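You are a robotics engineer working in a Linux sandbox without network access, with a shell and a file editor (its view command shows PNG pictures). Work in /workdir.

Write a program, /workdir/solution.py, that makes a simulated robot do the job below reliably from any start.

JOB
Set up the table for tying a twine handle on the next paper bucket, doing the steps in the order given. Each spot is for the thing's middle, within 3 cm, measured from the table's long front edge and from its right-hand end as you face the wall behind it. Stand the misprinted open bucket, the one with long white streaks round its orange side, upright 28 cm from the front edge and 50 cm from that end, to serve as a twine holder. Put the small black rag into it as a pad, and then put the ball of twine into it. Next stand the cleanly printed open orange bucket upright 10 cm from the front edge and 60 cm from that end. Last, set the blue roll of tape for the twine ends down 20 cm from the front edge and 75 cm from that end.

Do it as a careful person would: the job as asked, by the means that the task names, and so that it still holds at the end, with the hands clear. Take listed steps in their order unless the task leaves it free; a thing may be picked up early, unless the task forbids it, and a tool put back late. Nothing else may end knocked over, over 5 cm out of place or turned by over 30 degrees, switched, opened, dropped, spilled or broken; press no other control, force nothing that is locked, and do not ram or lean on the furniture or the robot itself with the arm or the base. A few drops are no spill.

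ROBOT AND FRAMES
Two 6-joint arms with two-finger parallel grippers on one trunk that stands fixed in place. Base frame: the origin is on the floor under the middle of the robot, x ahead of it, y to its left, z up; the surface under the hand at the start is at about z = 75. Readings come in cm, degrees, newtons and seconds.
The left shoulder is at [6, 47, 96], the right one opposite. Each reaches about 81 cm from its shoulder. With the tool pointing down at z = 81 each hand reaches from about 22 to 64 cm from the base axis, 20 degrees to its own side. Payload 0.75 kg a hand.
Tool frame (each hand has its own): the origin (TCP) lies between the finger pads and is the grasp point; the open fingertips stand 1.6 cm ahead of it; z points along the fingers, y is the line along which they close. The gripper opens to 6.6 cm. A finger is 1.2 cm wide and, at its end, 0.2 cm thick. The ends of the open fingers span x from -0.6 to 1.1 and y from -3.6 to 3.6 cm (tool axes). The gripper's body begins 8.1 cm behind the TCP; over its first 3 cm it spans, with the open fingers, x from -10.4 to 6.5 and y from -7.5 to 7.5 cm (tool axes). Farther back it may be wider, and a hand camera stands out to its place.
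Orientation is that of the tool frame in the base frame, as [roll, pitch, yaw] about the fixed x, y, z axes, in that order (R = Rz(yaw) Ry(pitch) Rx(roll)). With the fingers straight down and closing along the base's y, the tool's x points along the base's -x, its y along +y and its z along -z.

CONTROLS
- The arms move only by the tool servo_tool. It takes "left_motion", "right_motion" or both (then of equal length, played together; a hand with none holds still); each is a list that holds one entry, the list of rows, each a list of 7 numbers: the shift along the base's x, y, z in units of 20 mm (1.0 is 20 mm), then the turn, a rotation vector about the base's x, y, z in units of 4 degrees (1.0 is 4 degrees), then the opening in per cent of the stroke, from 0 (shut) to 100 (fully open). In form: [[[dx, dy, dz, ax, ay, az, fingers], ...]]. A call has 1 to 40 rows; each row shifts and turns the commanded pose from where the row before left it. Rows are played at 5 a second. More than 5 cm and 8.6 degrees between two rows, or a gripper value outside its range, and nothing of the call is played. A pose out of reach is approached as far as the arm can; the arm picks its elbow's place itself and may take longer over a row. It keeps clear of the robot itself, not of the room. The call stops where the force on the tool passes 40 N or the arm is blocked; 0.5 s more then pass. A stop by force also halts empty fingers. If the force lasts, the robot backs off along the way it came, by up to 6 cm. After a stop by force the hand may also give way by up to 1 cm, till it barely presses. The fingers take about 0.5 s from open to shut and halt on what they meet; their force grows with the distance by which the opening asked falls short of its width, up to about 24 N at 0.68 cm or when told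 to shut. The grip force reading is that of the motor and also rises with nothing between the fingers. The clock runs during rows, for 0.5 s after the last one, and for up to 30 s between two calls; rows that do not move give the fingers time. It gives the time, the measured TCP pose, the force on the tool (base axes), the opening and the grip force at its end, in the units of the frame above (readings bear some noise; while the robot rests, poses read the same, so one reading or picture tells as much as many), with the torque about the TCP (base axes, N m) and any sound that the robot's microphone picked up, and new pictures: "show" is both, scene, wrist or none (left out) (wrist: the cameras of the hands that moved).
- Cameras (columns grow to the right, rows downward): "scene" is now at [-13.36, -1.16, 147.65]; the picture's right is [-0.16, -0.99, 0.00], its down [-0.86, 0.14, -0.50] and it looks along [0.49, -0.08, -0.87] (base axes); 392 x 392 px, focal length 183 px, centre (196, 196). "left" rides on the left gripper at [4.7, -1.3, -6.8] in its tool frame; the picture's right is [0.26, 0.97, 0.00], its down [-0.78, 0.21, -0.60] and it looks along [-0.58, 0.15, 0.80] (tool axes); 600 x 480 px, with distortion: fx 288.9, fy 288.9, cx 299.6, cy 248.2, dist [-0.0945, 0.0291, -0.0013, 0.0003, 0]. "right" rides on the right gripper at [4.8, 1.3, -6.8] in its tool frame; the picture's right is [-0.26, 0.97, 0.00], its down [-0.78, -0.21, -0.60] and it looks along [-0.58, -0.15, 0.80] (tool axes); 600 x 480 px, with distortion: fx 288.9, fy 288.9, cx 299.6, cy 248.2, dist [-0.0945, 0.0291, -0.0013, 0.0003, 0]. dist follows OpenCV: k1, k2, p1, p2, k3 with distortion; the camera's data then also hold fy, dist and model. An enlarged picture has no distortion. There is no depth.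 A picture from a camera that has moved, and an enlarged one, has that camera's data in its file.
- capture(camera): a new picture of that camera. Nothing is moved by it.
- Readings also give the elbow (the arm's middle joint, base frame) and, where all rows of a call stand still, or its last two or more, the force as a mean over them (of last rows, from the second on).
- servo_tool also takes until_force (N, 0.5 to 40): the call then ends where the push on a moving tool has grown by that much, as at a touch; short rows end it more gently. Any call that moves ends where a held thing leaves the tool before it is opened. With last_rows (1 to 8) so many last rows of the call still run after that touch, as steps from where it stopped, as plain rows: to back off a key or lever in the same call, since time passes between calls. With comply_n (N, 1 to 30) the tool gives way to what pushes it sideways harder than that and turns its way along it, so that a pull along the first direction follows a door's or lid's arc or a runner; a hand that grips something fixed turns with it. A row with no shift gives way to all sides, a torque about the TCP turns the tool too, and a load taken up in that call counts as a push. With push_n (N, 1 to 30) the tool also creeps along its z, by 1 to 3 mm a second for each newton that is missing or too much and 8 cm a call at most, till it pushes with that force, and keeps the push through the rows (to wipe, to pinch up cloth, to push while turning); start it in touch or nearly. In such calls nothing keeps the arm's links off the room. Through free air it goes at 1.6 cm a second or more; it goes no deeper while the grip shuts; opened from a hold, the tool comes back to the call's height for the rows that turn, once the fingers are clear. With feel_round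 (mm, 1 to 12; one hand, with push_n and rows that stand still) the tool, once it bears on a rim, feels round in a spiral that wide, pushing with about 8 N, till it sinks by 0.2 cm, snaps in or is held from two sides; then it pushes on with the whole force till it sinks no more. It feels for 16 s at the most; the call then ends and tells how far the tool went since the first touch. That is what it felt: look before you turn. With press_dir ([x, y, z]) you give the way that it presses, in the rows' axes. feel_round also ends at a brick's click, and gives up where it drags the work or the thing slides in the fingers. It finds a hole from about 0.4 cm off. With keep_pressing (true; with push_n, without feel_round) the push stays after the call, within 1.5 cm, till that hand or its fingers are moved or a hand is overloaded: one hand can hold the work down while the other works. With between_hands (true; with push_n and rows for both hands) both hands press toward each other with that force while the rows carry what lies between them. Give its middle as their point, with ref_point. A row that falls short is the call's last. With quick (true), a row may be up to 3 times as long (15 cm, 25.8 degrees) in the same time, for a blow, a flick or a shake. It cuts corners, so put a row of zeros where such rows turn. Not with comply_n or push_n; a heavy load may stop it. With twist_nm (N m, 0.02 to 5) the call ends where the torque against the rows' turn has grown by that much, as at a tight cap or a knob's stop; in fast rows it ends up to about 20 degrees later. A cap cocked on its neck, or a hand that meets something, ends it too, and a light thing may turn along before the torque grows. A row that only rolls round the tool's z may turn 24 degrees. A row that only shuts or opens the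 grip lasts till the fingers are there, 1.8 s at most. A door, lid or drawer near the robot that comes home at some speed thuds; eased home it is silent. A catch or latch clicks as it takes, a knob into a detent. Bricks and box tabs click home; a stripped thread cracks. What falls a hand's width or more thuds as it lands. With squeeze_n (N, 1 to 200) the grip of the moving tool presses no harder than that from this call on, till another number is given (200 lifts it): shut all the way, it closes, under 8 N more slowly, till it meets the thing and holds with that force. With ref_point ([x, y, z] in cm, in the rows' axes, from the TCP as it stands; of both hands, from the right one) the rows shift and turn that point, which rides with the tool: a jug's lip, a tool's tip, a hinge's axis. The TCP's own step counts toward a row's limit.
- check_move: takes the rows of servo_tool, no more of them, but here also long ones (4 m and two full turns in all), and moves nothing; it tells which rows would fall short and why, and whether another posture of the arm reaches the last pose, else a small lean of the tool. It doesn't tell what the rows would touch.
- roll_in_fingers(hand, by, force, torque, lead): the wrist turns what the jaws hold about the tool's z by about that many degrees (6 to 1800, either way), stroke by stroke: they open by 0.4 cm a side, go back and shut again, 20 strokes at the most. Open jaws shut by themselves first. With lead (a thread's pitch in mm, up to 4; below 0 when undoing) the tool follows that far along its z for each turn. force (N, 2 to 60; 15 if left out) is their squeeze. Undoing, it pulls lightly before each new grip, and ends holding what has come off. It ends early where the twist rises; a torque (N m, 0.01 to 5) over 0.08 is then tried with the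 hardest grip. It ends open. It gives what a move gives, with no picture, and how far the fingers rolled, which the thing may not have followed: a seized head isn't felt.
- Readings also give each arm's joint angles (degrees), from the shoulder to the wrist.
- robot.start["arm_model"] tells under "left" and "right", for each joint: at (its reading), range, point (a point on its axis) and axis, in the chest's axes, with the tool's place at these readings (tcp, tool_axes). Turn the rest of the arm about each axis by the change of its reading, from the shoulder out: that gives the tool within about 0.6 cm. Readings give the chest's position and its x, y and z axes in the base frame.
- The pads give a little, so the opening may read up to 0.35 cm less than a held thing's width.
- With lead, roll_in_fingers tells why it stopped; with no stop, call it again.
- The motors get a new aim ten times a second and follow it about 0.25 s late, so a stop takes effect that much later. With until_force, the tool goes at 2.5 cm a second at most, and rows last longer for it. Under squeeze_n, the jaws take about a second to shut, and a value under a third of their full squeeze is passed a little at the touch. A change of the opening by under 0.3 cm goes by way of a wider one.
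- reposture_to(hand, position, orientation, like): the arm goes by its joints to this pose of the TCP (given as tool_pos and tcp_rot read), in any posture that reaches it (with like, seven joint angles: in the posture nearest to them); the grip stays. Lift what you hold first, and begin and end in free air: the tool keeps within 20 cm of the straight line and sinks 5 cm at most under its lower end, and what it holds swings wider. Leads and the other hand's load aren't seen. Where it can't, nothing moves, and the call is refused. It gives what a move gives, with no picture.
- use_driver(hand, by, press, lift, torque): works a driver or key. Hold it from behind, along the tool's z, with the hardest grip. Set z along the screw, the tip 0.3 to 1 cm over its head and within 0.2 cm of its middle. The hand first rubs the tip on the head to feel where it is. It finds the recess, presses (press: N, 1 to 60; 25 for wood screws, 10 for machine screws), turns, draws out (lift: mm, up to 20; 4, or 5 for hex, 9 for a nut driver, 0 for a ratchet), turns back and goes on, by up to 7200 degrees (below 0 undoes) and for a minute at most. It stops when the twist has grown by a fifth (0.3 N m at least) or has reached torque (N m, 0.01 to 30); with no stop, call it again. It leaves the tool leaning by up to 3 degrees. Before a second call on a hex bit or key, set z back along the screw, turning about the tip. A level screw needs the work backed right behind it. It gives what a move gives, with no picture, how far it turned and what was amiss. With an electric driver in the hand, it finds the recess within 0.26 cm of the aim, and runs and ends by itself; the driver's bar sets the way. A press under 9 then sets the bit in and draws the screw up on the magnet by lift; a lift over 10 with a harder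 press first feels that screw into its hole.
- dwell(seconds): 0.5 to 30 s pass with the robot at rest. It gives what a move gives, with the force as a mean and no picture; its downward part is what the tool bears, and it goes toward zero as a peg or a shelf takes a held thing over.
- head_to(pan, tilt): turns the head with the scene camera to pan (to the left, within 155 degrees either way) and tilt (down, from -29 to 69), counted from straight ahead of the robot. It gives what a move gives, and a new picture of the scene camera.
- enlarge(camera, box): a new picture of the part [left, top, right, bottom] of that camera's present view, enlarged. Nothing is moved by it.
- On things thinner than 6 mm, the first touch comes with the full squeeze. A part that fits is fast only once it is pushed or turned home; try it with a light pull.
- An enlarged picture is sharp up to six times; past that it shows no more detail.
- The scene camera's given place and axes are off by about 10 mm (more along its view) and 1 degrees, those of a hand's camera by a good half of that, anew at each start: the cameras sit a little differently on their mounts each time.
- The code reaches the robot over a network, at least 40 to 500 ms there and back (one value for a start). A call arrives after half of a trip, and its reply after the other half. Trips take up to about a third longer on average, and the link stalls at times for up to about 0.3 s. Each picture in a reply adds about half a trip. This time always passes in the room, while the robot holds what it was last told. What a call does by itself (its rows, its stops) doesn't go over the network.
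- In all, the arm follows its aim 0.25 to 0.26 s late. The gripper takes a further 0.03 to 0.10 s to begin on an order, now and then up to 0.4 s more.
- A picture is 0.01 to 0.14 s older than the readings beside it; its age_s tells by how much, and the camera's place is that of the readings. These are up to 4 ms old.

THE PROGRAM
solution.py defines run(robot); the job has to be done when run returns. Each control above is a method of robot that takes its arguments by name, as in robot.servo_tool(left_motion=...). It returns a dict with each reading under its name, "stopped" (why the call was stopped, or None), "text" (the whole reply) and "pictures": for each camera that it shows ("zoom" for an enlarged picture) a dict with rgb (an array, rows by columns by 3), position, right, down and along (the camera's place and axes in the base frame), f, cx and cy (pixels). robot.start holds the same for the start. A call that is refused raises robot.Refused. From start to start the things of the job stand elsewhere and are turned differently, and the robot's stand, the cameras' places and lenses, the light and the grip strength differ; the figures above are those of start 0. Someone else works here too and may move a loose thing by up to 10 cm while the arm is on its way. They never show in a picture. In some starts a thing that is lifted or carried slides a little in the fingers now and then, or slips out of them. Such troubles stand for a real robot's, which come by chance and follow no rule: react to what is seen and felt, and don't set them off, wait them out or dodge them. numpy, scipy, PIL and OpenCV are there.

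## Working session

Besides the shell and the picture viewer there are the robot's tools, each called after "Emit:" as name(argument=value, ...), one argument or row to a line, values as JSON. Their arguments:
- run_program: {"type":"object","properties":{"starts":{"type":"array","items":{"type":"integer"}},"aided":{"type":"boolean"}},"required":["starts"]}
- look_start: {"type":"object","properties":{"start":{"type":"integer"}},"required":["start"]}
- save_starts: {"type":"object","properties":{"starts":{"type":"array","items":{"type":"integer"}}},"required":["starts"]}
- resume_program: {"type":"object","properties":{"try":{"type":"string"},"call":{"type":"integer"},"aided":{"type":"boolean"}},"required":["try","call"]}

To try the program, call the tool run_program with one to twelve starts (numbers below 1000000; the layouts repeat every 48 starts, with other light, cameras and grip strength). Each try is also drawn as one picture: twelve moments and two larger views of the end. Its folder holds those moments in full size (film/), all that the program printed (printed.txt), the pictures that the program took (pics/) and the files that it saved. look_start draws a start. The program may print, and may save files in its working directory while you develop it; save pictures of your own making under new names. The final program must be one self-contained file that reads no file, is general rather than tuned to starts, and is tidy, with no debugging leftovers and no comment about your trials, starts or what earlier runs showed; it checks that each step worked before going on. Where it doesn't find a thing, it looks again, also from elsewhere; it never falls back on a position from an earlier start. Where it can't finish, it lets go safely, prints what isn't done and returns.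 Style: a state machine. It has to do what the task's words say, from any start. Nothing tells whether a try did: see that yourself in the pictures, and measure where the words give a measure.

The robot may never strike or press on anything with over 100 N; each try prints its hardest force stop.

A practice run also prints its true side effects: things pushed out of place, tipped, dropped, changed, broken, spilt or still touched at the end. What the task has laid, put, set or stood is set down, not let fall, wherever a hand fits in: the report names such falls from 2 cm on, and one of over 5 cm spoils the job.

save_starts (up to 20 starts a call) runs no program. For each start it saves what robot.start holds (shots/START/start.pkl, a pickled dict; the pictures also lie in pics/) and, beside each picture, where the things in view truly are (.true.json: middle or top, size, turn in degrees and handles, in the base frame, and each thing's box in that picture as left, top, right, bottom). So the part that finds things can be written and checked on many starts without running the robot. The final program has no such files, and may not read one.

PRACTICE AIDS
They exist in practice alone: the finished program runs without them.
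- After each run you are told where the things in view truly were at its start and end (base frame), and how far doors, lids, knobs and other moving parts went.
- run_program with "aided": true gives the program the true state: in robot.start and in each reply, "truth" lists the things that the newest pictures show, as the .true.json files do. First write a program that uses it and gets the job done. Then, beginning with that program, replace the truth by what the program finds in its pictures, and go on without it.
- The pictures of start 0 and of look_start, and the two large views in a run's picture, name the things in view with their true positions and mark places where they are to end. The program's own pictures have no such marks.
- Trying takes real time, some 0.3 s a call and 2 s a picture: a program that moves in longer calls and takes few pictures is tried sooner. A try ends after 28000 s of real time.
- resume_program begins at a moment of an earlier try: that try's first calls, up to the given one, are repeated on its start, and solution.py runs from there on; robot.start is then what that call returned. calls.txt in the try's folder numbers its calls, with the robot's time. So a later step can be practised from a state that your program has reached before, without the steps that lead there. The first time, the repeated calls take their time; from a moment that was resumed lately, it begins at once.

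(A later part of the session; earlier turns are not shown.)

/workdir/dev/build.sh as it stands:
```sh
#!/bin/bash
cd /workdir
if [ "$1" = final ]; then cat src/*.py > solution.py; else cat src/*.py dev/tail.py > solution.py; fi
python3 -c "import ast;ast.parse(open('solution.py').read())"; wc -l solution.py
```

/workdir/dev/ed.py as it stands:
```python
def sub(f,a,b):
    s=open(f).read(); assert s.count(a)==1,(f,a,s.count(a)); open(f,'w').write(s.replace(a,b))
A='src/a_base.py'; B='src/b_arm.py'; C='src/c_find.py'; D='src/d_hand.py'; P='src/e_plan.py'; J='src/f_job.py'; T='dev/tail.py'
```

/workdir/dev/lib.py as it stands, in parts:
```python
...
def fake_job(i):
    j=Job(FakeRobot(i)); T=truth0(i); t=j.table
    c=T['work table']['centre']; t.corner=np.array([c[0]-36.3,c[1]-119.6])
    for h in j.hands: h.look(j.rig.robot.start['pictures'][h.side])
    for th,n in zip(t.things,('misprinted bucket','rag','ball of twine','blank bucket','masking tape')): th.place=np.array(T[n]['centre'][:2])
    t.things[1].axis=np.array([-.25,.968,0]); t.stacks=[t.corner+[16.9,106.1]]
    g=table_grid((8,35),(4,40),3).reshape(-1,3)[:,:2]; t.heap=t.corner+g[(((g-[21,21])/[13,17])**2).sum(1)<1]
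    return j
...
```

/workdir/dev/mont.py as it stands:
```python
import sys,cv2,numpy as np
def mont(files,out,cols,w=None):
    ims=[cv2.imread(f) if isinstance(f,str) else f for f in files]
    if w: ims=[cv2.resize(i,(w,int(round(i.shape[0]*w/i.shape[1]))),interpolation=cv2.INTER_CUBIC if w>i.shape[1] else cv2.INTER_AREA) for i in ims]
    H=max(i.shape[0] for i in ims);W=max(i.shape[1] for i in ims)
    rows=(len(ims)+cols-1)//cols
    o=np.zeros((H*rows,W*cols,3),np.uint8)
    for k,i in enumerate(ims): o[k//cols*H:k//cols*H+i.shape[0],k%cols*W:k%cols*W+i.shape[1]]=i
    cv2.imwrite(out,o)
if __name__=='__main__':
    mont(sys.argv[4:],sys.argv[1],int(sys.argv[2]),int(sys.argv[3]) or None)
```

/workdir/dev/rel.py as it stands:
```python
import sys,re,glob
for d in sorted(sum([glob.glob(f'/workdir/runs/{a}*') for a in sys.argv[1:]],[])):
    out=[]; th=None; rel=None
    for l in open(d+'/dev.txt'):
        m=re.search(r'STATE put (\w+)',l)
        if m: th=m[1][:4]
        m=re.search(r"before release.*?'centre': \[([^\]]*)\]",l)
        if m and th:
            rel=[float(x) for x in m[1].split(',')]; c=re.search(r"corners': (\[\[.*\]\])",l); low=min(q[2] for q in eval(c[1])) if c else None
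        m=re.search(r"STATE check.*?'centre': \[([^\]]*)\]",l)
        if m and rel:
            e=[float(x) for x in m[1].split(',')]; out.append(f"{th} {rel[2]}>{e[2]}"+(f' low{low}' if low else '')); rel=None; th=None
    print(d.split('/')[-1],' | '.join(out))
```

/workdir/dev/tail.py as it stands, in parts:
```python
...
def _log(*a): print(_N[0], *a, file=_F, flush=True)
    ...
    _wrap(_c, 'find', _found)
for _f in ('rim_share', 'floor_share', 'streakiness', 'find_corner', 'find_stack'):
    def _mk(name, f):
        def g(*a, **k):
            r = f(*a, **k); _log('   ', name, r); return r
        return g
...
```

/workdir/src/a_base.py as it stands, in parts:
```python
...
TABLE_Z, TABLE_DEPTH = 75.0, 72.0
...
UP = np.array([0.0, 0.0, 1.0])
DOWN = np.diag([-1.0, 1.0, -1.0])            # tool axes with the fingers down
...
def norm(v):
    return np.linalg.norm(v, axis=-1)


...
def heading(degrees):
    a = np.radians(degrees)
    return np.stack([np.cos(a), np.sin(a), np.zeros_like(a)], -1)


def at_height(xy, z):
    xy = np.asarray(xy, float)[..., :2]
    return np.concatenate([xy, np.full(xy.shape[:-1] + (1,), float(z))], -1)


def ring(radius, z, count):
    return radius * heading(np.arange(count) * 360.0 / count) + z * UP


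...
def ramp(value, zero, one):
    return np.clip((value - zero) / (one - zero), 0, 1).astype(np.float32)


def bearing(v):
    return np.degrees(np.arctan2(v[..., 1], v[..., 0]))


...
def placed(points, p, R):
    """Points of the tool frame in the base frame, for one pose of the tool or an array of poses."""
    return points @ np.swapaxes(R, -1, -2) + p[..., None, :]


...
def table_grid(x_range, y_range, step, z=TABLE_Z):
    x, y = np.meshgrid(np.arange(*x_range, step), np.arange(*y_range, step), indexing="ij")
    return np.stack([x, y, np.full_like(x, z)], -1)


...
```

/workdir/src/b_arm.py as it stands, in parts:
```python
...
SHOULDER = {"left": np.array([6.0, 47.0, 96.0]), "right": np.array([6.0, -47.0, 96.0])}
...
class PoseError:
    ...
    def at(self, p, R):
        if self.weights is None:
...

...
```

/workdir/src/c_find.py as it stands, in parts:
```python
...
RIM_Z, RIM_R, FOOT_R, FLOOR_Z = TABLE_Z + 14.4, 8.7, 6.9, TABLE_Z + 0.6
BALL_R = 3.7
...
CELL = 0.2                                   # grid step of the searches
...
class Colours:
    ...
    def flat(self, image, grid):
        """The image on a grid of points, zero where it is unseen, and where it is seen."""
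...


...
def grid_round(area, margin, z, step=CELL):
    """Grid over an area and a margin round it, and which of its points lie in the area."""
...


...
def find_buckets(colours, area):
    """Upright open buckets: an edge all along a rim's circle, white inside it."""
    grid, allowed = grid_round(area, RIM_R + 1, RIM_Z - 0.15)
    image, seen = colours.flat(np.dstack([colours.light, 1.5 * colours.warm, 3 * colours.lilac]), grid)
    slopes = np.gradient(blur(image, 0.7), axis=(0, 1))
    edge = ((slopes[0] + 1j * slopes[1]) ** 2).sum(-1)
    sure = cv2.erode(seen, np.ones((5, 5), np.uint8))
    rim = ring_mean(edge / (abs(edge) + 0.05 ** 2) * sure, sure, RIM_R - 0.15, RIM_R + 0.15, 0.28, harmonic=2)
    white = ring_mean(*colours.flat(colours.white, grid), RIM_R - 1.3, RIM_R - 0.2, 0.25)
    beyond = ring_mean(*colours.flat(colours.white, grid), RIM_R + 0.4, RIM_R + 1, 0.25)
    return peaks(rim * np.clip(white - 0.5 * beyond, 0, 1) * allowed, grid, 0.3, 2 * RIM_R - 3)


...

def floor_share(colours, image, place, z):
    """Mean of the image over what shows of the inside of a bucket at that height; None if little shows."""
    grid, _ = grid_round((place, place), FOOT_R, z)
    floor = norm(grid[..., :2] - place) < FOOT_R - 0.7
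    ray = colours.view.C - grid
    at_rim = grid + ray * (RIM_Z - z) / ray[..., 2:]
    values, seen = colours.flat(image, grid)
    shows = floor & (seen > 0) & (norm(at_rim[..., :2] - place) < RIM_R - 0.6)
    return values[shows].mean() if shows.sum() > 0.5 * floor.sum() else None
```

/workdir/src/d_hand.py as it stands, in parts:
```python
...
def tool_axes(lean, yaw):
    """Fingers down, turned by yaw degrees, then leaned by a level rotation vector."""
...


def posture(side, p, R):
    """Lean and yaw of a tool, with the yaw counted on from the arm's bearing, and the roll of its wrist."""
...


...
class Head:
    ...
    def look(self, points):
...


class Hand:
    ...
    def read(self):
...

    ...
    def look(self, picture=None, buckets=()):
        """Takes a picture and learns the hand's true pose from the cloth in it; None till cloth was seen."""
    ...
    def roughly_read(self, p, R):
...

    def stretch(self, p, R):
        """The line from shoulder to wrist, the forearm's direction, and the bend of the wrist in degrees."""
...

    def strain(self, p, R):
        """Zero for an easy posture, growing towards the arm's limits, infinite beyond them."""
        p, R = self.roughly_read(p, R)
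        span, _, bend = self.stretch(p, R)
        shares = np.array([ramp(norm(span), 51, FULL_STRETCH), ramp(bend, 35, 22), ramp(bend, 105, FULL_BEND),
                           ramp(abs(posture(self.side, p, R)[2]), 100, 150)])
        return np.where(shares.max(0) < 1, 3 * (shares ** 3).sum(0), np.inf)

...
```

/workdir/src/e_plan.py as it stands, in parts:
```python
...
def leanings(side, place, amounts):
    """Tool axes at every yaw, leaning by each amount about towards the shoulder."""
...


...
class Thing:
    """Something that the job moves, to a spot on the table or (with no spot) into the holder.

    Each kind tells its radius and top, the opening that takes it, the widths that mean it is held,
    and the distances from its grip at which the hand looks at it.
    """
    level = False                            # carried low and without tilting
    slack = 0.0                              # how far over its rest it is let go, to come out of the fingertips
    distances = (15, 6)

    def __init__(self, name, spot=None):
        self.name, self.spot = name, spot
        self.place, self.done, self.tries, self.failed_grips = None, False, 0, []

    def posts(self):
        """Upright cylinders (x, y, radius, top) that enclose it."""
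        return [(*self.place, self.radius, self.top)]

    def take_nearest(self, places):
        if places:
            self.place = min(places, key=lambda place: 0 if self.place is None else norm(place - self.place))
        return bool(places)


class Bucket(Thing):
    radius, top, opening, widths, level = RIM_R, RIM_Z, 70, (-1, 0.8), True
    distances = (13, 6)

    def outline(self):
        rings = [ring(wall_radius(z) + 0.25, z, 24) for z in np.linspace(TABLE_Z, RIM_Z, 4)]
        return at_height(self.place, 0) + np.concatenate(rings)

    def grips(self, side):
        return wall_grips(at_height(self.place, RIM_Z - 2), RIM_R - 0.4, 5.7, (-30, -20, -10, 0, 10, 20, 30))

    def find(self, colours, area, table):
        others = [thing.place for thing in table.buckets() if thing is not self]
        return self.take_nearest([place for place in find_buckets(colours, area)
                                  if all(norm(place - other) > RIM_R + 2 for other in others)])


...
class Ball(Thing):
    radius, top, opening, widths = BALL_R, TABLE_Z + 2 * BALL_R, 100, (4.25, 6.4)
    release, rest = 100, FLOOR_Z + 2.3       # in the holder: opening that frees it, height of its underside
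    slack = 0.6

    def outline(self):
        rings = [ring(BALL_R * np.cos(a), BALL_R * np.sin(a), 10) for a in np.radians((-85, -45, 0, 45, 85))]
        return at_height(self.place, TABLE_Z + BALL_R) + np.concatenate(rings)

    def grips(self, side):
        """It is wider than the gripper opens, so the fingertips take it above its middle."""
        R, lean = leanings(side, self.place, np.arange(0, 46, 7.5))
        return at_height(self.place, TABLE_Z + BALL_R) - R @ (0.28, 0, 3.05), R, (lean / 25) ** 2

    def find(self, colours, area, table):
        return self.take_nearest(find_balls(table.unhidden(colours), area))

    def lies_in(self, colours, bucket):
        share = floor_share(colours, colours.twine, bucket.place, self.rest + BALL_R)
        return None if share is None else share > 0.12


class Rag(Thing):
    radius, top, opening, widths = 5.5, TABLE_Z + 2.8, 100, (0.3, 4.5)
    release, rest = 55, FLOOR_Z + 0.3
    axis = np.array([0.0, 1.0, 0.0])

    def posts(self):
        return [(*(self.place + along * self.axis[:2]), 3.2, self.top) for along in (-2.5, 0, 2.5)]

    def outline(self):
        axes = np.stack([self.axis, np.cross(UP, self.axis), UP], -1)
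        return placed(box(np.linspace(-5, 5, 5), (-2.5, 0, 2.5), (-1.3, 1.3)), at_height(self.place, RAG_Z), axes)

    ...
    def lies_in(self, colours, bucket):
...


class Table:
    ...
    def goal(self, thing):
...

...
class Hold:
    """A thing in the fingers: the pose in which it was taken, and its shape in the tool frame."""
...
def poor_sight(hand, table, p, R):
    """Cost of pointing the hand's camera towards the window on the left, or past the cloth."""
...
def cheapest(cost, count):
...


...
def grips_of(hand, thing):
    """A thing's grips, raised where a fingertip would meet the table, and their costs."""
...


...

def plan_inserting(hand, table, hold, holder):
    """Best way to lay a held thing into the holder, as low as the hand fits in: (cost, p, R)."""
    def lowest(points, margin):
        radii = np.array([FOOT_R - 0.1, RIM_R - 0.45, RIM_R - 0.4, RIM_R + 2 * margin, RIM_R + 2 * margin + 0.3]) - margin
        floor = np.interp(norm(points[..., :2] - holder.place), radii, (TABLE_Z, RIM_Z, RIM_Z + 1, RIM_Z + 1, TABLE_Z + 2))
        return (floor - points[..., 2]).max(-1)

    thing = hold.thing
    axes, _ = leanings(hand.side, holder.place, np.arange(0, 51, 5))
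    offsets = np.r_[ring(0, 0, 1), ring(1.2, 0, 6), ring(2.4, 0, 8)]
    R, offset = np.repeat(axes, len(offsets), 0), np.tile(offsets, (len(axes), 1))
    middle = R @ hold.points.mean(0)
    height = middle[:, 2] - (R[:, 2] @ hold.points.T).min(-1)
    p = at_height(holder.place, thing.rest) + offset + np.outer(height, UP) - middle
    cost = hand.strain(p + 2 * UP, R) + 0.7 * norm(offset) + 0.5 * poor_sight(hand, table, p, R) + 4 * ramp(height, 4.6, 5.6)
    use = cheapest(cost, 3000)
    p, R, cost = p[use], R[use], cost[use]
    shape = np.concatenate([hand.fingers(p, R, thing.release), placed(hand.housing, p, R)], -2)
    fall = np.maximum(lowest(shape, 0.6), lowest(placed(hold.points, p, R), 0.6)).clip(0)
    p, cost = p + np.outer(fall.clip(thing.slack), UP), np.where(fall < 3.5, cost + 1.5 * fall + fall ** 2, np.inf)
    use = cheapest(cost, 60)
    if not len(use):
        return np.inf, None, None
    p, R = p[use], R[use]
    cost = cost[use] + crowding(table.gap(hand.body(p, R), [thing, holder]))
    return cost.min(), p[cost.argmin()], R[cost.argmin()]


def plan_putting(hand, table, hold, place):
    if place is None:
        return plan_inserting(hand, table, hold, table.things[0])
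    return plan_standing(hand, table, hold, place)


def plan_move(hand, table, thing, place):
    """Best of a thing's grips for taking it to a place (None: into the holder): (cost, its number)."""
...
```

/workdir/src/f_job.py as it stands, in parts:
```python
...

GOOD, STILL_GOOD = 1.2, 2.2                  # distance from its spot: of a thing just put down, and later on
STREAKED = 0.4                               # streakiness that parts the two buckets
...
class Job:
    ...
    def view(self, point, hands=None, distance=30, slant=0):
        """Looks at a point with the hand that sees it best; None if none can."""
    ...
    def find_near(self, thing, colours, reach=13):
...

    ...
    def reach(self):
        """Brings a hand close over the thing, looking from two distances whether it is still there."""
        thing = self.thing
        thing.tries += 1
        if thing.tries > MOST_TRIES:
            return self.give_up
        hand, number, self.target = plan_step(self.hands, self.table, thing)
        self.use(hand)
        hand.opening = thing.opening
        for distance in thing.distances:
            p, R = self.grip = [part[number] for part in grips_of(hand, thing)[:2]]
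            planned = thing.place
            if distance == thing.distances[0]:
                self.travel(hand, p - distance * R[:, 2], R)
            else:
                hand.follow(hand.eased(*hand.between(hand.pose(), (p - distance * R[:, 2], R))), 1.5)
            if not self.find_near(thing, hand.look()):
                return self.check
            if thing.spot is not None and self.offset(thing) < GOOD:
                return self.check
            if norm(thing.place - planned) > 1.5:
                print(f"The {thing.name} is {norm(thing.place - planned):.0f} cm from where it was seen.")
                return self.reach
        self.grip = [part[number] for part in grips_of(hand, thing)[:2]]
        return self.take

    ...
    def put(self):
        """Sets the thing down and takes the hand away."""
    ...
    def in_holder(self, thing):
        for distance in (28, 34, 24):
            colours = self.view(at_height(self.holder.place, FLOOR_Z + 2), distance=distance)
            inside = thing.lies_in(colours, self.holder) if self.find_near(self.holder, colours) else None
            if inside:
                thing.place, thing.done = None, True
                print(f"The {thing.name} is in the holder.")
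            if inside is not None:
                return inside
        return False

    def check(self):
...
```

```bash
cd /workdir; cat dev/p1.py; cat > /tmp/f3.py <<'E'
exec(open('dev/ed.py').read())
sub(C,"* allowed, grid, 0.3, 2 * RIM_R - 3)","* allowed, grid, 0.35, 2 * RIM_R - 3)")
s=open(C).read(); a=s.index('def floor_share')
s=s[:a]+'''def floor_patch(colours, image, place, z, least):
    """Where the image is set inside a bucket at that height, counted from its middle.

    Empty if that makes up under the least share of what shows; None if little shows.
    """
    grid, _ = grid_round((place, place), FOOT_R, z)
    floor = norm(grid[..., :2] - place) < FOOT_R - 0.7
    ray = colours.view.C - grid
    at_rim = grid + ray * (RIM_Z - z) / ray[..., 2:]
    values, seen = colours.flat(image, grid)
    shows = floor & (seen > 0) & (norm(at_rim[..., :2] - place) < RIM_R - 0.6)
    if shows.sum() < 0.5 * floor.sum():
        return None
    return grid[shows & (values > 0.5) & (values[shows].mean() > least)][:, :2] - place


'''
open(C,'w').write(s)
sub(P,'''    distances = (13, 6)
''','''    distances = (13, 6)
    covered = np.zeros((0, 2))               # where something lies on its floor, counted from its middle
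''')
sub(P,"    release, rest = 100, FLOOR_Z + 2.3       # in the holder: opening that frees it, height of its underside\n    slack = 0.6\n",
"    release, slack = 100, 0.6\n    aside = 3.0                              # it would roll to the holder's wall, and so is set down there\n")
sub(P,'''    def lies_in(self, colours, bucket):
        share = floor_share(colours, colours.twine, bucket.place, self.rest + BALL_R)
        return None if share is None else share > 0.12
''','''    def patch_in(self, colours, bucket):
        return floor_patch(colours, colours.twine, bucket.place, FLOOR_Z + 2 + BALL_R, 0.12)
''')
sub(P,'''    def lies_in(self, colours, bucket):
        share = floor_share(colours, ramp(colours.light, -1.0, -1.3), bucket.place, FLOOR_Z + 1.3)
        return None if share is None else share > 0.15
''','''    def patch_in(self, colours, bucket):
        return floor_patch(colours, ramp(colours.light, -1.0, -1.3), bucket.place, FLOOR_Z + 1.3, 0.15)
''')
sub(P,"    release, rest = 55, FLOOR_Z + 0.3\n","    release, aside = 55, 0.0\n")
sub(P,'''    and the distances from its grip at which the hand looks at it.
''','''    and the distances from its grip at which the hand looks at it. What goes into the holder also tells
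    the opening that releases it there, and how far aside from the middle it is best put.
''')
sub(P,'''    offsets = np.r_[ring(0, 0, 1), ring(1.2, 0, 6), ring(2.4, 0, 8)]
    R, offset = np.repeat(axes, len(offsets), 0), np.tile(offsets, (len(axes), 1))
''','''    offsets = np.r_[ring(0, 0, 1), ring(1.2, 0, 6), ring(2.2, 0, 8), ring(3.0, 0, 15)]
    offsets = offsets[abs(norm(offsets) - thing.aside) < 2.5]
    padding = 2 * (norm(offsets[:, None, :2] - holder.covered) < 2.5).sum(-1) * CELL ** 2 / (np.pi * 2.5 ** 2)
    R, offset, pad = np.repeat(axes, len(offsets), 0), np.tile(offsets, (len(axes), 1)), np.tile(padding, len(axes))
''')
sub(P,'''    p = at_height(holder.place, thing.rest) + offset + np.outer(height, UP) - middle
    cost = hand.strain(p + 2 * UP, R) + 0.7 * norm(offset) + 0.5 * poor_sight(hand, table, p, R) + 4 * ramp(height, 4.6, 5.6)
    use = cheapest(cost, 3000)
    p, R, cost = p[use], R[use], cost[use]
''','''    p = at_height(holder.place, FLOOR_Z + 0.3) + offset + np.outer(height + pad, UP) - middle
    cost = (hand.strain(p + 2 * UP, R) + 0.5 * poor_sight(hand, table, p, R) + 4 * ramp(height, 4.6, 5.6)
            + 0.7 * abs(norm(offset) - thing.aside))
    use = cheapest(cost + 2 * pad + norm((p - 8 * R[..., 2])[:, :2] - holder.place), 3000)
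    p, R, cost, pad = p[use], R[use], cost[use], pad[use]
''')
sub(P,'''    p, cost = p + np.outer(fall.clip(thing.slack), UP), np.where(fall < 3.5, cost + 1.5 * fall + fall ** 2, np.inf)
''','''    drop = fall + 0.7 * pad
    p, cost = p + np.outer(fall.clip(thing.slack), UP), np.where(drop < 3.8, cost + drop + 0.8 * drop ** 2, np.inf)
''')
sub(J,'''            inside = thing.lies_in(colours, self.holder) if self.find_near(self.holder, colours) else None
            if inside:
                thing.place, thing.done = None, True
                print(f"The {thing.name} is in the holder.")
            if inside is not None:
                return inside
        return False
''','''            patch = thing.patch_in(colours, self.holder) if self.find_near(self.holder, colours) else None
            if patch is not None:
                if len(patch):
                    thing.place, thing.done, self.holder.covered = None, True, patch
                    print(f"The {thing.name} is in the holder.")
                break
        return thing.done
''')
sub(J,'''            if not self.find_near(thing, hand.look()):
                return self.check
''','''            if not self.find_near(thing, hand.look()):
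                thing.failed_grips.append((hand.side, R))
                return self.check
''')
sub(J,"GOOD, STILL_GOOD = 1.2, 2.2 ","GOOD, STILL_GOOD = 1.2, 2.4 ")
sub(T,"'rim_share', 'floor_share', ","'rim_share', 'floor_patch', ")
sub(T,"_log('   ', name, r); return r","_log('   ', name, (len(r) * CELL ** 2, r.mean(0) if len(r) else '') if name == 'floor_patch' and r is not None else r); return r")
E
python3 /tmp/f3.py
cat > dev/p2.py <<'E'
exec(open('/workdir/dev/lib.py').read())
for i in map(int,sys.argv[1:]):
  for ang in (-50,-5,40,85):
    j=fake_job(i); t=j.table; h,rag,ball=t.things[:3]; h.place=t.goal(h); rag.place=None
    g=table_grid((-6,6),(-6,6),CELL).reshape(-1,3); a=heading(ang); h.covered=g[(abs(g@a)<5)&(abs(np.cross(g,a)[:,2])<2.7)][:,:2]
    t0=time.time(); out=[]
    for hand in j.hands:
        c,n=plan_move(hand,t,ball,None)
        if n is None: out.append('-'); continue
        p,R,_=grips_of(hand,ball); H=Hold(ball,p[n],R[n]); c2,q,S=plan_inserting(hand,t,H,h); m=placed(H.points,q,S).mean(0)
        out.append(f'{hand.side[0]} {c:.1f} ins{c2:.1f} off{m[:2]-h.place} z{m[2]:.1f} lean{np.degrees(np.arccos(-S[2,2])):.0f}')
    ball.place=np.array([t.corner[0]+8.5,0.]); hand=j.hands[0]; c,n=plan_move(hand,t,ball,None)
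    if n is not None:
        p,R,_=grips_of(hand,ball); H=Hold(ball,p[n],R[n]); c2,q,S=plan_inserting(hand,t,H,h); m=placed(H.points,q,S).mean(0)
        out.append(f'relay r {c:.1f} off{m[:2]-h.place} z{m[2]:.1f} lean{np.degrees(np.arccos(-S[2,2])):.0f}')
    print(i,ang,' | '.join(out),f'{time.time()-t0:.0f}s')
E
python3 dev/p2.py 9 8 2 7 12
```

```text
exec(open('/workdir/dev/lib.py').read())
def desc(h,p,R):
    lean,yaw,roll=posture(h.side,p,R); rp,rR=h.error.to_read(p,R)
    return f"p{p.round(1)} lean{np.degrees(norm(lean)):.0f} yaw{yaw:.0f} roll{roll:.0f} str{norm(rp-20*rR[:,2]-SHOULDER[h.side]):.1f}"
for i in map(int,sys.argv[1:]):
    j=fake_job(i); t=j.table; print('start',i,t.corner)
    for th in t.things:
        while True:
            t0=time.time()
            try: h,n,place=plan_step(j.hands,t,th)
            except Setback as e: print('  ',e); break
            t1=time.time()-t0
            p,R=(a[n] for a in grips_of(h,th)[:2]); hold=Hold(th,p,R); c,p2,R2=plan_putting(h,t,hold,place)
            pts=placed(hold.points,p2,R2)
            print(f"  {th.name[:5]} {h.side[0]} c{plan_move(h,t,th,place)[0]:.1f} {desc(h,p,R)} ytilt{np.degrees(np.arcsin(R[2,1])):.0f} -> c{c:.1f} {desc(h,p2,R2)}", (f"fall{pts[:,2].min()-th.rest:.1f} off{norm(pts.mean(0)[:2]-j.holder.place):.1f} midz{pts[:,2].mean():.1f}" if place is None else ''),f'{t1:.1f}s')
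            final=place is None or th.spot is not None and norm(place-t.goal(th))<.1
            th.place=place
            if final: break
9 -50 - | l 19.6 ins19.0 off[1.2 0. ] z83.9 lean25 | relay r 3.5 off[2.01 2.23] z81.0 lean20 2s
9 -5 - | - | relay r 3.3 off[2.01 2.23] z81.3 lean20 2s
9 40 - | - | relay r 4.1 off[-0.31  2.98] z81.3 lean20 2s
9 85 - | - | relay r 3.9 off[2.01 2.23] z81.6 lean20 3s
8 -50 - | - | relay r 5.1 off[2.01 2.23] z81.0 lean20 2s
8 -5 - | - | relay r 4.9 off[2.01 2.23] z81.3 lean20 2s
8 40 - | - | relay r 5.8 off[2.01 2.23] z82.0 lean20 3s
8 85 - | - | relay r 5.0 off[2.01 2.23] z81.6 lean20 2s
2 -50 - | l 5.2 ins5.1 off[ 2.01 -2.23] z82.0 lean25 | relay r 15.9 off[-0.31  2.98] z83.4 lean25 3s
2 -5 - | l 4.2 ins4.0 off[ 2.01 -2.23] z81.5 lean20 | relay r 16.0 off[2.74 1.22] z83.2 lean25 3s
2 40 - | l 4.1 ins3.9 off[ 1.56 -1.56] z81.4 lean20 | relay r 15.6 off[2.74 1.22] z83.2 lean25 3s
2 85 - | l 4.0 ins3.9 off[ 2.01 -2.23] z81.4 lean20 | relay r 15.4 off[-0.31  2.98] z83.4 lean25 3s
7 -50 - | - | relay r 3.4 off[2.01 2.23] z80.9 lean15 2s
7 -5 - | - | relay r 3.8 off[2.01 2.23] z81.4 lean20 2s
7 40 - | - | relay r 4.0 off[3. 0.] z81.6 lean20 3s
7 85 - | - | relay r 3.7 off[3. 0.] z81.0 lean15 2s
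12 -50 - | l 16.3 ins15.9 off[ 0.  -2.2] z83.5 lean25 2s
12 -5 - | l 17.0 ins16.6 off[ 0.  -2.2] z83.5 lean25 3s
12 40 - | l 16.5 ins16.2 off[ 0.  -2.2] z83.5 lean25 2s
12 85 - | l 15.6 ins15.3 off[ 0.  -2.2] z83.5 lean25 3s
```

```bash
cd /workdir; python3 - <<'E'
import pickle
s=pickle.load(open('shots/12/start.pkl','rb'))
for j in s['arm_model']['left']['joints'] if 'joints' in s['arm_model']['left'] else [s['arm_model']['left']]: print(j)
E
python3 dev/rel.py 016 018 020 | cut -c1-200 | grep -i ball
```

```text
{'at': [37.45, -4.62, 0.0, 81.77, 0.07, 103.41, 37.38], 'range': [[-175.0, 175.0], [-104.0, 70.0], [0.0, 0.0], [2.0, 178.0], [-175.0, 175.0], [-105.0, 126.0], [-175.0, 175.0]], 'point': [[6.0, 47.0, -4.8], [6.0, 47.0, 0.0], [6.0, 47.0, 0.0], [8.79, 44.86, 30.38], [24.27, 33.0, 34.83], [32.01, 27.07, 37.05], [31.92, 27.12, 26.58]], 'axis': [[0.0, 0.0, -1.0], [0.6081, 0.7938, 0.0], [0.0, 0.0, 0.0], [0.6081, 0.7938, 0.0], [-0.774, 0.5929, -0.2224], [0.6084, 0.7937, -0.0012], [0.0085, -0.005, 1.0]], 'slides': [False, False, False, False, False, False, False], 'tcp': [31.85, 27.17, 17.08], 'tool_axes': [[-1.0, 0.0007, 0.0077], [0.0008, 1.0, 0.005], [-0.0077, 0.005, -1.0]]}
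016_start0 misp 82.3>82.2 | rag 80.4>77.0 low77.5 | ball 79.4>78.6 | ball 82.0>80.5 | clea 82.2>82.2 | tape 76.2>76.2
016_start3 misp 82.2>82.2 | rag 80.3>77.0 low76.2 | ball 78.6>78.6 | ball 81.4>80.4 | clea 82.3>82.2 | tape 76.2>76.2
018_start1 misp 82.3>82.2 | rag 80.8>77.1 low77.4 | ball 82.5>80.3 | clea 82.2>82.2 | tape 76.2>76.2
018_start12 misp 82.3>82.2 | rag 83.6>77.6 low79.2 | ball 82.4>80.6 | clea 82.2>82.2 | tape 76.5>76.2
018_start2 misp 82.2>82.2 | rag 82.1>77.7 low78.1 | ball 81.3>80.4 | clea 82.2>82.2 | tape 76.2>76.2
018_start4 misp 82.3>82.2 | rag 80.2>77.2 low77.3 | ball 78.9>78.6 | ball 81.7>80.8 | clea 82.2>82.2 | tape 76.2>76.2
018_start5 misp 82.2>82.2 | rag 82.6>77.7 low79.3 | ball 81.1>80.6 | clea 82.2>82.2 | tape 76.5>76.2
018_start6 misp 82.2>82.2 | rag 80.7>77.5 low76.4 | ball 78.7>78.6 | ball 82.5>80.1 | clea 82.2>82.2 | tape 76.2>76.2
020_start10 misp 82.2>82.2 | rag 80.3>77.3 low76.9 | ball 78.7>78.6 | ball 82.1>79.7
020_start11 misp 82.2>82.2 | rag 81.8>77.2 low78.5 | ball 79.2>78.6 | ball 82.4>80.0 | clea 82.2>82.2 | tape 76.2>76.2
020_start13 misp 82.2>82.2 | rag 80.8>77.0 low77.7 | ball 79.3>78.6 | ball 82.5>80.4 | clea 82.2>82.2 | tape 76.2>76.2
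020_start7 misp 82.2>82.2 | rag 80.2>77.3 low77.4 | ball 79.2>78.6 | ball 82.1>80.1 | clea 82.2>82.2 | tape 76.2>76.2
020_start8 misp 82.3>82.2 | rag 80.5>77.7 low77.0 | ball 78.9>78.6 | ball 83.1>80.1 | clea 82.2>82.2 | tape 76.2>76.2
020_start9 misp 82.2>82.2 | rag 80.4>77.3 low77.3 | ball 83.5>79.9 | clea 82.2>82.2 | tape 76.2>76.2
```

```bash
cd /workdir; sed -i 's/offsets = offsets\[abs(norm(offsets) - thing.aside) < 2.5\]/offsets = offsets[norm(offsets) < thing.aside + 2.5]/' src/e_plan.py; sed -i "s/lean{np.degrees(np.arccos(-S\[2,2\])):.0f}')/lean{np.degrees(np.arccos(-S[2,2])):.0f} roll{posture(hand.side,q,S)[2]:.0f}')/" dev/p2.py; sed -i 's/(-50,-5,40,85)/(-50,40)/' dev/p2.py; python3 dev/p2.py 9 8 2 7 12; sed -i 's/\[2\]), 100, 150)/[2]), 110, 168)/' src/d_hand.py;  python3 dev/p2.py 9 8 2 7 12; sed -i 's/\[2\]), 110, 168)/[2]), 100, 150)/' src/d_hand.py
```

```text
9 -50 - | l 19.6 ins19.0 off[1.2 0. ] z83.9 lean25 roll-11 | relay r 3.5 off[2.01 2.23] z81.0 lean20 roll-1 2s
9 40 - | - | relay r 4.1 off[-0.31  2.98] z81.3 lean20 roll32 2s
8 -50 - | - | relay r 5.1 off[2.01 2.23] z81.0 lean20 roll5 2s
8 40 - | - | relay r 5.8 off[2.01 2.23] z82.0 lean20 roll-10 2s
2 -50 - | l 5.2 ins5.1 off[ 2.01 -2.23] z82.0 lean25 roll2 | relay r 15.9 off[-0.31  2.98] z83.4 lean25 roll-36 3s
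2 40 - | l 4.1 ins3.9 off[ 1.56 -1.56] z81.4 lean20 roll2 | relay r 15.6 off[2.74 1.22] z83.2 lean25 roll-138 3s
7 -50 - | - | relay r 3.4 off[2.01 2.23] z80.9 lean15 roll-103 3s
7 40 - | - | relay r 4.0 off[3. 0.] z81.6 lean20 roll-46 3s
12 -50 - | l 16.3 ins15.9 off[ 0.  -2.2] z83.5 lean25 roll30 3s
12 40 - | l 16.5 ins16.2 off[ 0.  -2.2] z83.5 lean25 roll30 3s
9 -50 - | l 19.6 ins19.0 off[1.2 0. ] z83.9 lean25 roll-11 | relay r 3.5 off[2.01 2.23] z81.0 lean20 roll-1 3s
9 40 - | - | relay r 4.1 off[-0.31  2.98] z81.3 lean20 roll32 3s
8 -50 - | - | relay r 5.2 off[2.01 2.23] z81.0 lean20 roll5 2s
8 40 - | - | relay r 5.7 off[2.01 2.23] z81.9 lean20 roll-10 2s
2 -50 - | l 5.2 ins5.1 off[ 2.01 -2.23] z82.0 lean25 roll2 | relay r 12.9 off[2.01 2.23] z82.2 lean25 roll-169 3s
2 40 - | l 4.1 ins3.9 off[ 1.56 -1.56] z81.4 lean20 roll2 | relay r 14.5 off[0.93 2.85] z83.0 lean25 roll144 3s
7 -50 - | - | relay r 4.3 off[2.01 2.23] z80.9 lean15 roll-103 3s
7 40 - | - | relay r 5.0 off[3. 0.] z81.6 lean20 roll-46 2s
12 -50 - | l 16.3 ins15.9 off[ 0.  -2.2] z83.5 lean25 roll30 2s
12 40 - | l 16.5 ins16.2 off[ 0.  -2.2] z83.5 lean25 roll30 2s
```

```bash
cd /workdir; awk '/STATE carry ball/{f=1} /STATE check ball/{f=0} f' runs/018_start12/dev.txt | cut -c1-200; tail -1 runs/018_start12/dev.txt; cat > dev/p3.py <<'E'
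exec(open('/workdir/dev/lib.py').read())
j=fake_job(12); t=j.table; h,rag,ball=t.things[:3]; h.place=t.goal(h); print(h.place); hand=j.hands[1]
print(hand.error.at(np.array([50,5,86.]),DOWN))
for ln in (10,15,20,25,30):
  for off in (-1.2,0,1.2):
    b=bearing(h.place-SHOULDER['left'][:2]); R=tool_axes(np.radians(ln)*heading(b-90),np.array(b))
    p=at_height(h.place,82)+off*heading(b)-R@(0.28,0,3.05); print(ln,off,norm(hand.stretch(*hand.roughly_read((p+2*UP)[None],R[None]))[0]),hand.strain((p+2*UP)[None],R[None]))
E
python3 dev/p3.py
```

```text
67 STATE carry ball of twine {'at': 67, 'centre': [56.0, 20.8, 79.2], 'tilt': 2}
68   l p[ 55.81  20.15 100.35] ln11 yw-15 lag[-0.05  0.03 -2.66] F[7.0, -3.7, -5.5] w5.15 t158.0 HELD[0.65 0.85 3.14] z97.1 tl4  
69   l p[52.64  2.49 99.55] ln30 yw-45 lag[-0.12  0.18 -0.17] F[2.5, -2.1, 4.0] w5.15 t162.3 HELD[0.96 0.67 2.98] z96.5 tl17  
70   look l innov[ 0.03 -0.01 -0.03] [0.15 0.18 0.04]
70    find misprinted bucket: True [53.5  1.4]  err[ 0.4 -1. ] at70 z82.2 tilt0
70 STATE put ball of twine {'at': 70, 'centre': [53.6, 2.5, 96.4], 'tilt': 16}
71   l p[52.43  2.6  94.82] ln27 yw-45 lag[-0.29  0.25 -0.34] F[4.2, -3.4, 3.5] w5.15 t165.5 HELD[0.96 0.62 2.9 ] z91.8 tl13  
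72   l p[52.35  2.65 91.26] ln24 yw-45 lag[-0.42  0.42 -0.9 ] F[-19.4, 18.3, -4.0] w5.15 t167.3 HELD[1.03 0.64 3.  ] z88.1 tl10  
73   l p[52.47  2.54 88.81] ln22 yw-45 lag[-0.34  0.39 -0.85] F[-17.9, 17.4, -2.8] w5.15 t169.1 HELD[1.01 0.71 2.95] z85.7 tl9  
74   l p[52.51  2.4  86.82] ln21 yw-45 lag[-0.33  0.33 -0.84] F[-18.9, 18.5, -2.5] w5.15 t170.9 HELD[1.02 0.71 3.06] z83.6 tl7  
75   l p[52.59  2.34 85.64] ln21 yw-45 lag[-0.27  0.32 -0.52] F[4.8, -3.7, 3.8] w5.15 t172.4 HELD[1.   0.63 2.98] z82.5 tl7  
76   l p[52.48  2.42 85.58] ln20 yw-45 lag[-0.38  0.4  -1.06] F[-16.5, 16.3, -1.7] w5.15 t173.7 HELD[1.   0.65 3.02] z82.4 tl7  
76    before release {'at': 76, 'centre': [53.0, 2.8, 82.4], 'tilt': 7}
77   l p[52.44  2.45 85.57] ln20 yw-45 lag[-0.42  0.43 -1.07] F[0.6, -1.1, 0.4] w6.55 t175.8   
78   l p[52.44  2.49 86.49] ln19 yw-45 lag[-0.42  0.47 -1.96] F[-9.7, 10.3, -3.7] w6.55 t177.3   
79   l p[52.41  2.49 87.02] ln19 yw-45 lag[-0.45  0.51 -2.32] F[-7.6, 8.9, -4.9] w6.55 t178.6   
80   l p[52.4   2.45 87.26] ln19 yw-45 lag[-0.46  0.47 -2.08] F[-8.8, 8.9, -4.9] w3.95 t180.2   
81   l p[52.16  2.51 93.63] ln24 yw-45 lag[-0.23  0.06 -2.78] F[21.4, -21.9, 2.8] w3.95 t182.7   
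125 END [ 25.3 -49. ] [array([43.6, 57.1])] 78
[53.1  1.8]
[-0.17 -0.82 -0.42  0.    0.01  0.01]
10 -1.2 [60.81] [inf]
10 0 [61.99] [inf]
10 1.2 [63.18] [inf]
15 -1.2 [58.77] [inf]
15 0 [59.98] [inf]
15 1.2 [61.17] [inf]
20 -1.2 [56.76] [1.67]
20 0 [57.95] [2.94]
20 1.2 [59.15] [inf]
25 -1.2 [54.78] [0.47]
25 0 [55.97] [1.08]
25 1.2 [57.17] [2.05]
30 -1.2 [52.86] [0.06]
30 0 [54.05] [0.25]
30 1.2 [55.24] [0.67]
```

```bash
cd /workdir; cat > dev/p4.py <<'E'
exec(open('/workdir/dev/lib.py').read())
import inspect
src=open('src/e_plan.py').read(); a=src.index('def plan_inserting'); b=src.index('def plan_putting'); f=src[a:b]
f=f.replace("    use = cheapest(cost, 60)","    for k in np.argsort(cost)[:6]: print(f'{cost[k]:.1f} fall{fall[k]:.1f} pad{pad[k]:.1f} strain{hand.strain(p[k:k+1]+2*UP,R[k:k+1])} lean{np.degrees(np.arccos(-R[k,2,2])):.0f} roll{posture(hand.side,p[k],R[k])[2]:.0f}',placed(hold.points,p[k],R[k]).mean(0)-at_height(holder.place,0))\n    use = cheapest(cost, 60)")
for N,step in((3000,5),(30000,5),(30000,2.5)):
  exec(f.replace('3000',str(N)).replace('np.arange(0, 51, 5)',f'np.arange(0,51,{step})'))
  for i in (12,9):
    j=fake_job(i); t=j.table; h,rag,ball=t.things[:3]; h.place=t.goal(h); hand=j.hands[1]
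    g=table_grid((-6,6),(-6,6),CELL).reshape(-1,3); a=heading(40); h.covered=g[(abs(g@a)<5)&(abs(np.cross(g,a)[:,2])<2.7)][:,:2]
    p,R,_=grips_of(hand,ball); print(N,step,i); plan_inserting(hand,t,Hold(ball,p[0],R[0]),h)
E
python3 dev/p4.py
```

```text
3000 5 12
17.5 fall2.7 pad1.5 strain[2.67] lean25 roll30 [ 0.   -2.2  83.53]
inf fall9.1 pad0.9 strain[0.4] lean35 roll8 [-2.43  1.76 89.55]
inf fall5.6 pad2.0 strain[0.62] lean40 roll51 [ 1.56  1.56 87.18]
inf fall7.2 pad1.6 strain[0.8] lean25 roll90 [-2.2   0.   88.24]
inf fall6.8 pad1.5 strain[2.67] lean25 roll108 [ 0.    2.2  87.71]
inf fall4.6 pad2.0 strain[0.58] lean30 roll30 [-0.6  -1.04 86.06]
3000 5 9
inf fall5.6 pad0.9 strain[1.76] lean35 roll-10 [ 2.01 -2.23 85.93]
inf fall5.3 pad0.9 strain[1.73] lean35 roll5 [ 2.01 -2.23 85.71]
inf fall5.6 pad0.9 strain[1.76] lean35 roll-25 [ 2.01 -2.23 86.01]
inf fall5.3 pad0.9 strain[1.71] lean35 roll20 [ 2.01 -2.23 85.69]
inf fall6.1 pad0.9 strain[1.82] lean35 roll-40 [ 2.01 -2.23 86.52]
inf fall6.0 pad0.9 strain[1.8] lean35 roll35 [ 2.01 -2.23 86.35]
30000 5 12
17.5 fall2.7 pad1.5 strain[2.67] lean25 roll30 [ 0.   -2.2  83.53]
19.8 fall2.3 pad2.0 strain[inf] lean20 roll-1 [ 0.   0.  83.8]
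inf fall6.5 pad1.7 strain[2.9] lean40 roll-148 [-1.5  -2.6  87.79]
inf fall8.9 pad1.5 strain[2.95] lean45 roll150 [ 0.    2.2  89.91]
inf fall10.0 pad1.7 strain[2.21] lean50 roll146 [-0.6   1.04 91.23]
inf fall9.9 pad1.6 strain[2.45] lean45 roll147 [-2.2   0.   91.05]
30000 5 9
inf fall5.6 pad0.9 strain[1.76] lean35 roll-10 [ 2.01 -2.23 85.93]
inf fall5.3 pad0.9 strain[1.73] lean35 roll5 [ 2.01 -2.23 85.71]
inf fall5.6 pad0.9 strain[1.76] lean35 roll-25 [ 2.01 -2.23 86.01]
inf fall5.3 pad0.9 strain[1.71] lean35 roll20 [ 2.01 -2.23 85.69]
inf fall6.1 pad0.9 strain[1.82] lean35 roll-40 [ 2.01 -2.23 86.52]
inf fall6.0 pad0.9 strain[1.8] lean35 roll35 [ 2.01 -2.23 86.35]
30000 2.5 12
15.1 fall2.8 pad0.9 strain[inf] lean28 roll29 [ 2.01 -2.23 83.04]
17.5 fall2.7 pad1.5 strain[2.67] lean25 roll30 [ 0.   -2.2  83.53]
17.7 fall3.2 pad0.9 strain[inf] lean28 roll-16 [ 2.01 -2.23 83.39]
18.9 fall2.4 pad1.9 strain[inf] lean23 roll-17 [ 1.2   0.   83.73]
19.8 fall2.3 pad2.0 strain[inf] lean20 roll-1 [ 0.   0.  83.8]
21.3 fall2.6 pad1.6 strain[inf] lean23 roll147 [ 2.2   0.   83.69]
30000 2.5 9
inf fall6.0 pad0.9 strain[1.13] lean38 roll-10 [ 2.01 -2.23 86.42]
inf fall5.8 pad0.9 strain[1.1] lean38 roll5 [ 2.01 -2.23 86.18]
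inf fall6.1 pad0.9 strain[1.12] lean37 roll-25 [ 2.01 -2.23 86.5 ]
inf fall5.7 pad0.9 strain[1.08] lean38 roll20 [ 2.01 -2.23 86.09]
inf fall6.5 pad0.9 strain[1.16] lean38 roll-40 [ 2.01 -2.23 86.97]
inf fall6.4 pad0.9 strain[1.15] lean38 roll35 [ 2.01 -2.23 86.79]
```

```bash
cd /workdir; cat > /tmp/f4.py <<'E'
exec(open('dev/ed.py').read())
sub(P,"(TABLE_Z, RIM_Z, RIM_Z + 1, RIM_Z + 1, TABLE_Z + 2)","(TABLE_Z, RIM_Z, RIM_Z + 0.5, RIM_Z + 0.5, TABLE_Z + 2)")
sub(P,"leanings(hand.side, holder.place, np.arange(0, 51, 5))","leanings(hand.side, holder.place, np.r_[0:15:5, 15:30:2.5, 30:51:5])")
sub(P,"np.where(drop < 3.8,","np.where(fall + pad < 4.6,")
E
python3 /tmp/f4.py; python3 dev/p2.py 9 8 2 7 12; sed -i 's/th.rest/FLOOR_Z/' dev/p1.py; python3 dev/p1.py 12 9 | cut -c1-220; dev/build.sh
```

```text
9 -50 - | l 16.8 ins16.3 off[1.2 0. ] z83.6 lean28 roll-11 | relay r 2.9 off[2.01 2.23] z81.0 lean20 roll-1 4s
9 40 - | l 16.7 ins16.2 off[1.2 0. ] z83.6 lean28 roll-11 | relay r 3.5 off[3. 0.] z81.5 lean23 roll-50 4s
8 -50 - | - | relay r 3.9 off[2.01 2.23] z81.0 lean20 roll5 3s
8 40 - | - | relay r 4.9 off[3. 0.] z81.5 lean23 roll-43 3s
2 -50 - | l 3.8 ins3.6 off[ 2.01 -2.23] z82.0 lean25 roll2 | relay r 11.0 off[2.01 2.23] z82.3 lean28 roll-4 3s
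2 40 - | l 3.4 ins3.2 off[ 2.01 -2.23] z81.0 lean20 roll2 | relay r 9.6 off[2.01 2.23] z82.3 lean28 roll-4 4s
7 -50 - | - | relay r 3.4 off[2.01 2.23] z81.1 lean20 roll2 3s
7 40 - | - | relay r 3.8 off[3. 0.] z81.6 lean23 roll-46 3s
12 -50 - | l 10.2 ins9.8 off[ 2.01 -2.23] z82.5 lean28 roll29 4s
12 40 - | l 11.7 ins11.2 off[ 2.01 -2.23] z82.5 lean28 roll29 3s
start 12 [ 25.1 -48.2]
  mispr l c1.8 p[26.9  5.5 87.4] lean21 yaw-106 roll-47 str40.8 ytilt6 -> c0.3 p[45.1  3.9 87.4] lean21 yaw-106 roll-63 str53.5  1.8s
  rag r c16.5 p[ 65.6 -26.   77.4] lean39 yaw-91 roll-100 str56.3 ytilt13 -> c13.0 p[52.2  1.5 86.6] lean30 yaw45 roll-1 str58.0 fall2.2 off1.2 midz83.5 4.9s
  ball  l c13.0 p[56.1 20.6 81.6] lean15 yaw-135 roll-107 str51.2 ytilt14 -> c12.6 p[54.3  0.5 85.4] lean28 yaw-15 roll29 str57.7 fall3.3 off3.0 midz82.5 9.8s
  clean l c0.0 p[37.4 33.2 87.4] lean6 yaw-15 roll5 str35.4 ytilt-6 -> c0.0 p[37.2 19.8 87.4] lean6 yaw-15 roll23 str41.5  0.8s
  tape l c0.9 p[56.  30.1 77.3] lean3 yaw-30 roll-10 str52.1 ytilt3 -> c0.9 p[48.7 23.8 77.3] lean3 yaw50 roll79 str49.1  1.5s
start 9 [ 20.1 -53.2]
  mispr r c0.4 p[ 29.  -10.3  87.4] lean6 yaw-0 roll-56 str42.7 ytilt6 -> c0.3 p[ 45.3 -11.   87.4] lean6 yaw-20 roll-61 str52.3  2.0s
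  rag r c3.4 p[ 60.8 -31.   77. ] lean35 yaw-88 roll-93 str53.3 ytilt6 -> c2.6 p[49.6 -3.2 84. ] lean18 yaw-0 roll-45 str55.9 fall1.1 off0.0 midz81.3 1.2s
  ball  l c0.5 p[51.6 12.7 81.7] lean15 yaw-135 roll-102 str53.8 ytilt13 -> c0.0 p[28.4 -2.6 82.3] lean15 yaw-135 roll-71 str50.0  11.3s
  ball  r c2.8 p[28.7 -3.4 81.8] lean8 yaw0 roll-65 str47.1 ytilt3 -> c2.6 p[49.6 -1.5 83.2] lean20 yaw45 roll-1 str56.1 fall0.9 off3.0 midz80.2 2.9s
  clean l c0.0 p[33.7 26.2 87.4] lean6 yaw-15 roll19 str36.2 ytilt-6 -> c0.0 p[32.2 14.8 87.4] lean6 yaw-15 roll34 str42.3  0.6s
  tape l c0.4 p[50.8 30.2 77.3] lean3 yaw-120 roll-100 str47.3 ytilt3 -> c0.4 p[37.8 25.9 77.3] lean3 yaw-150 roll-117 str37.6  1.5s
1679 solution.py
```

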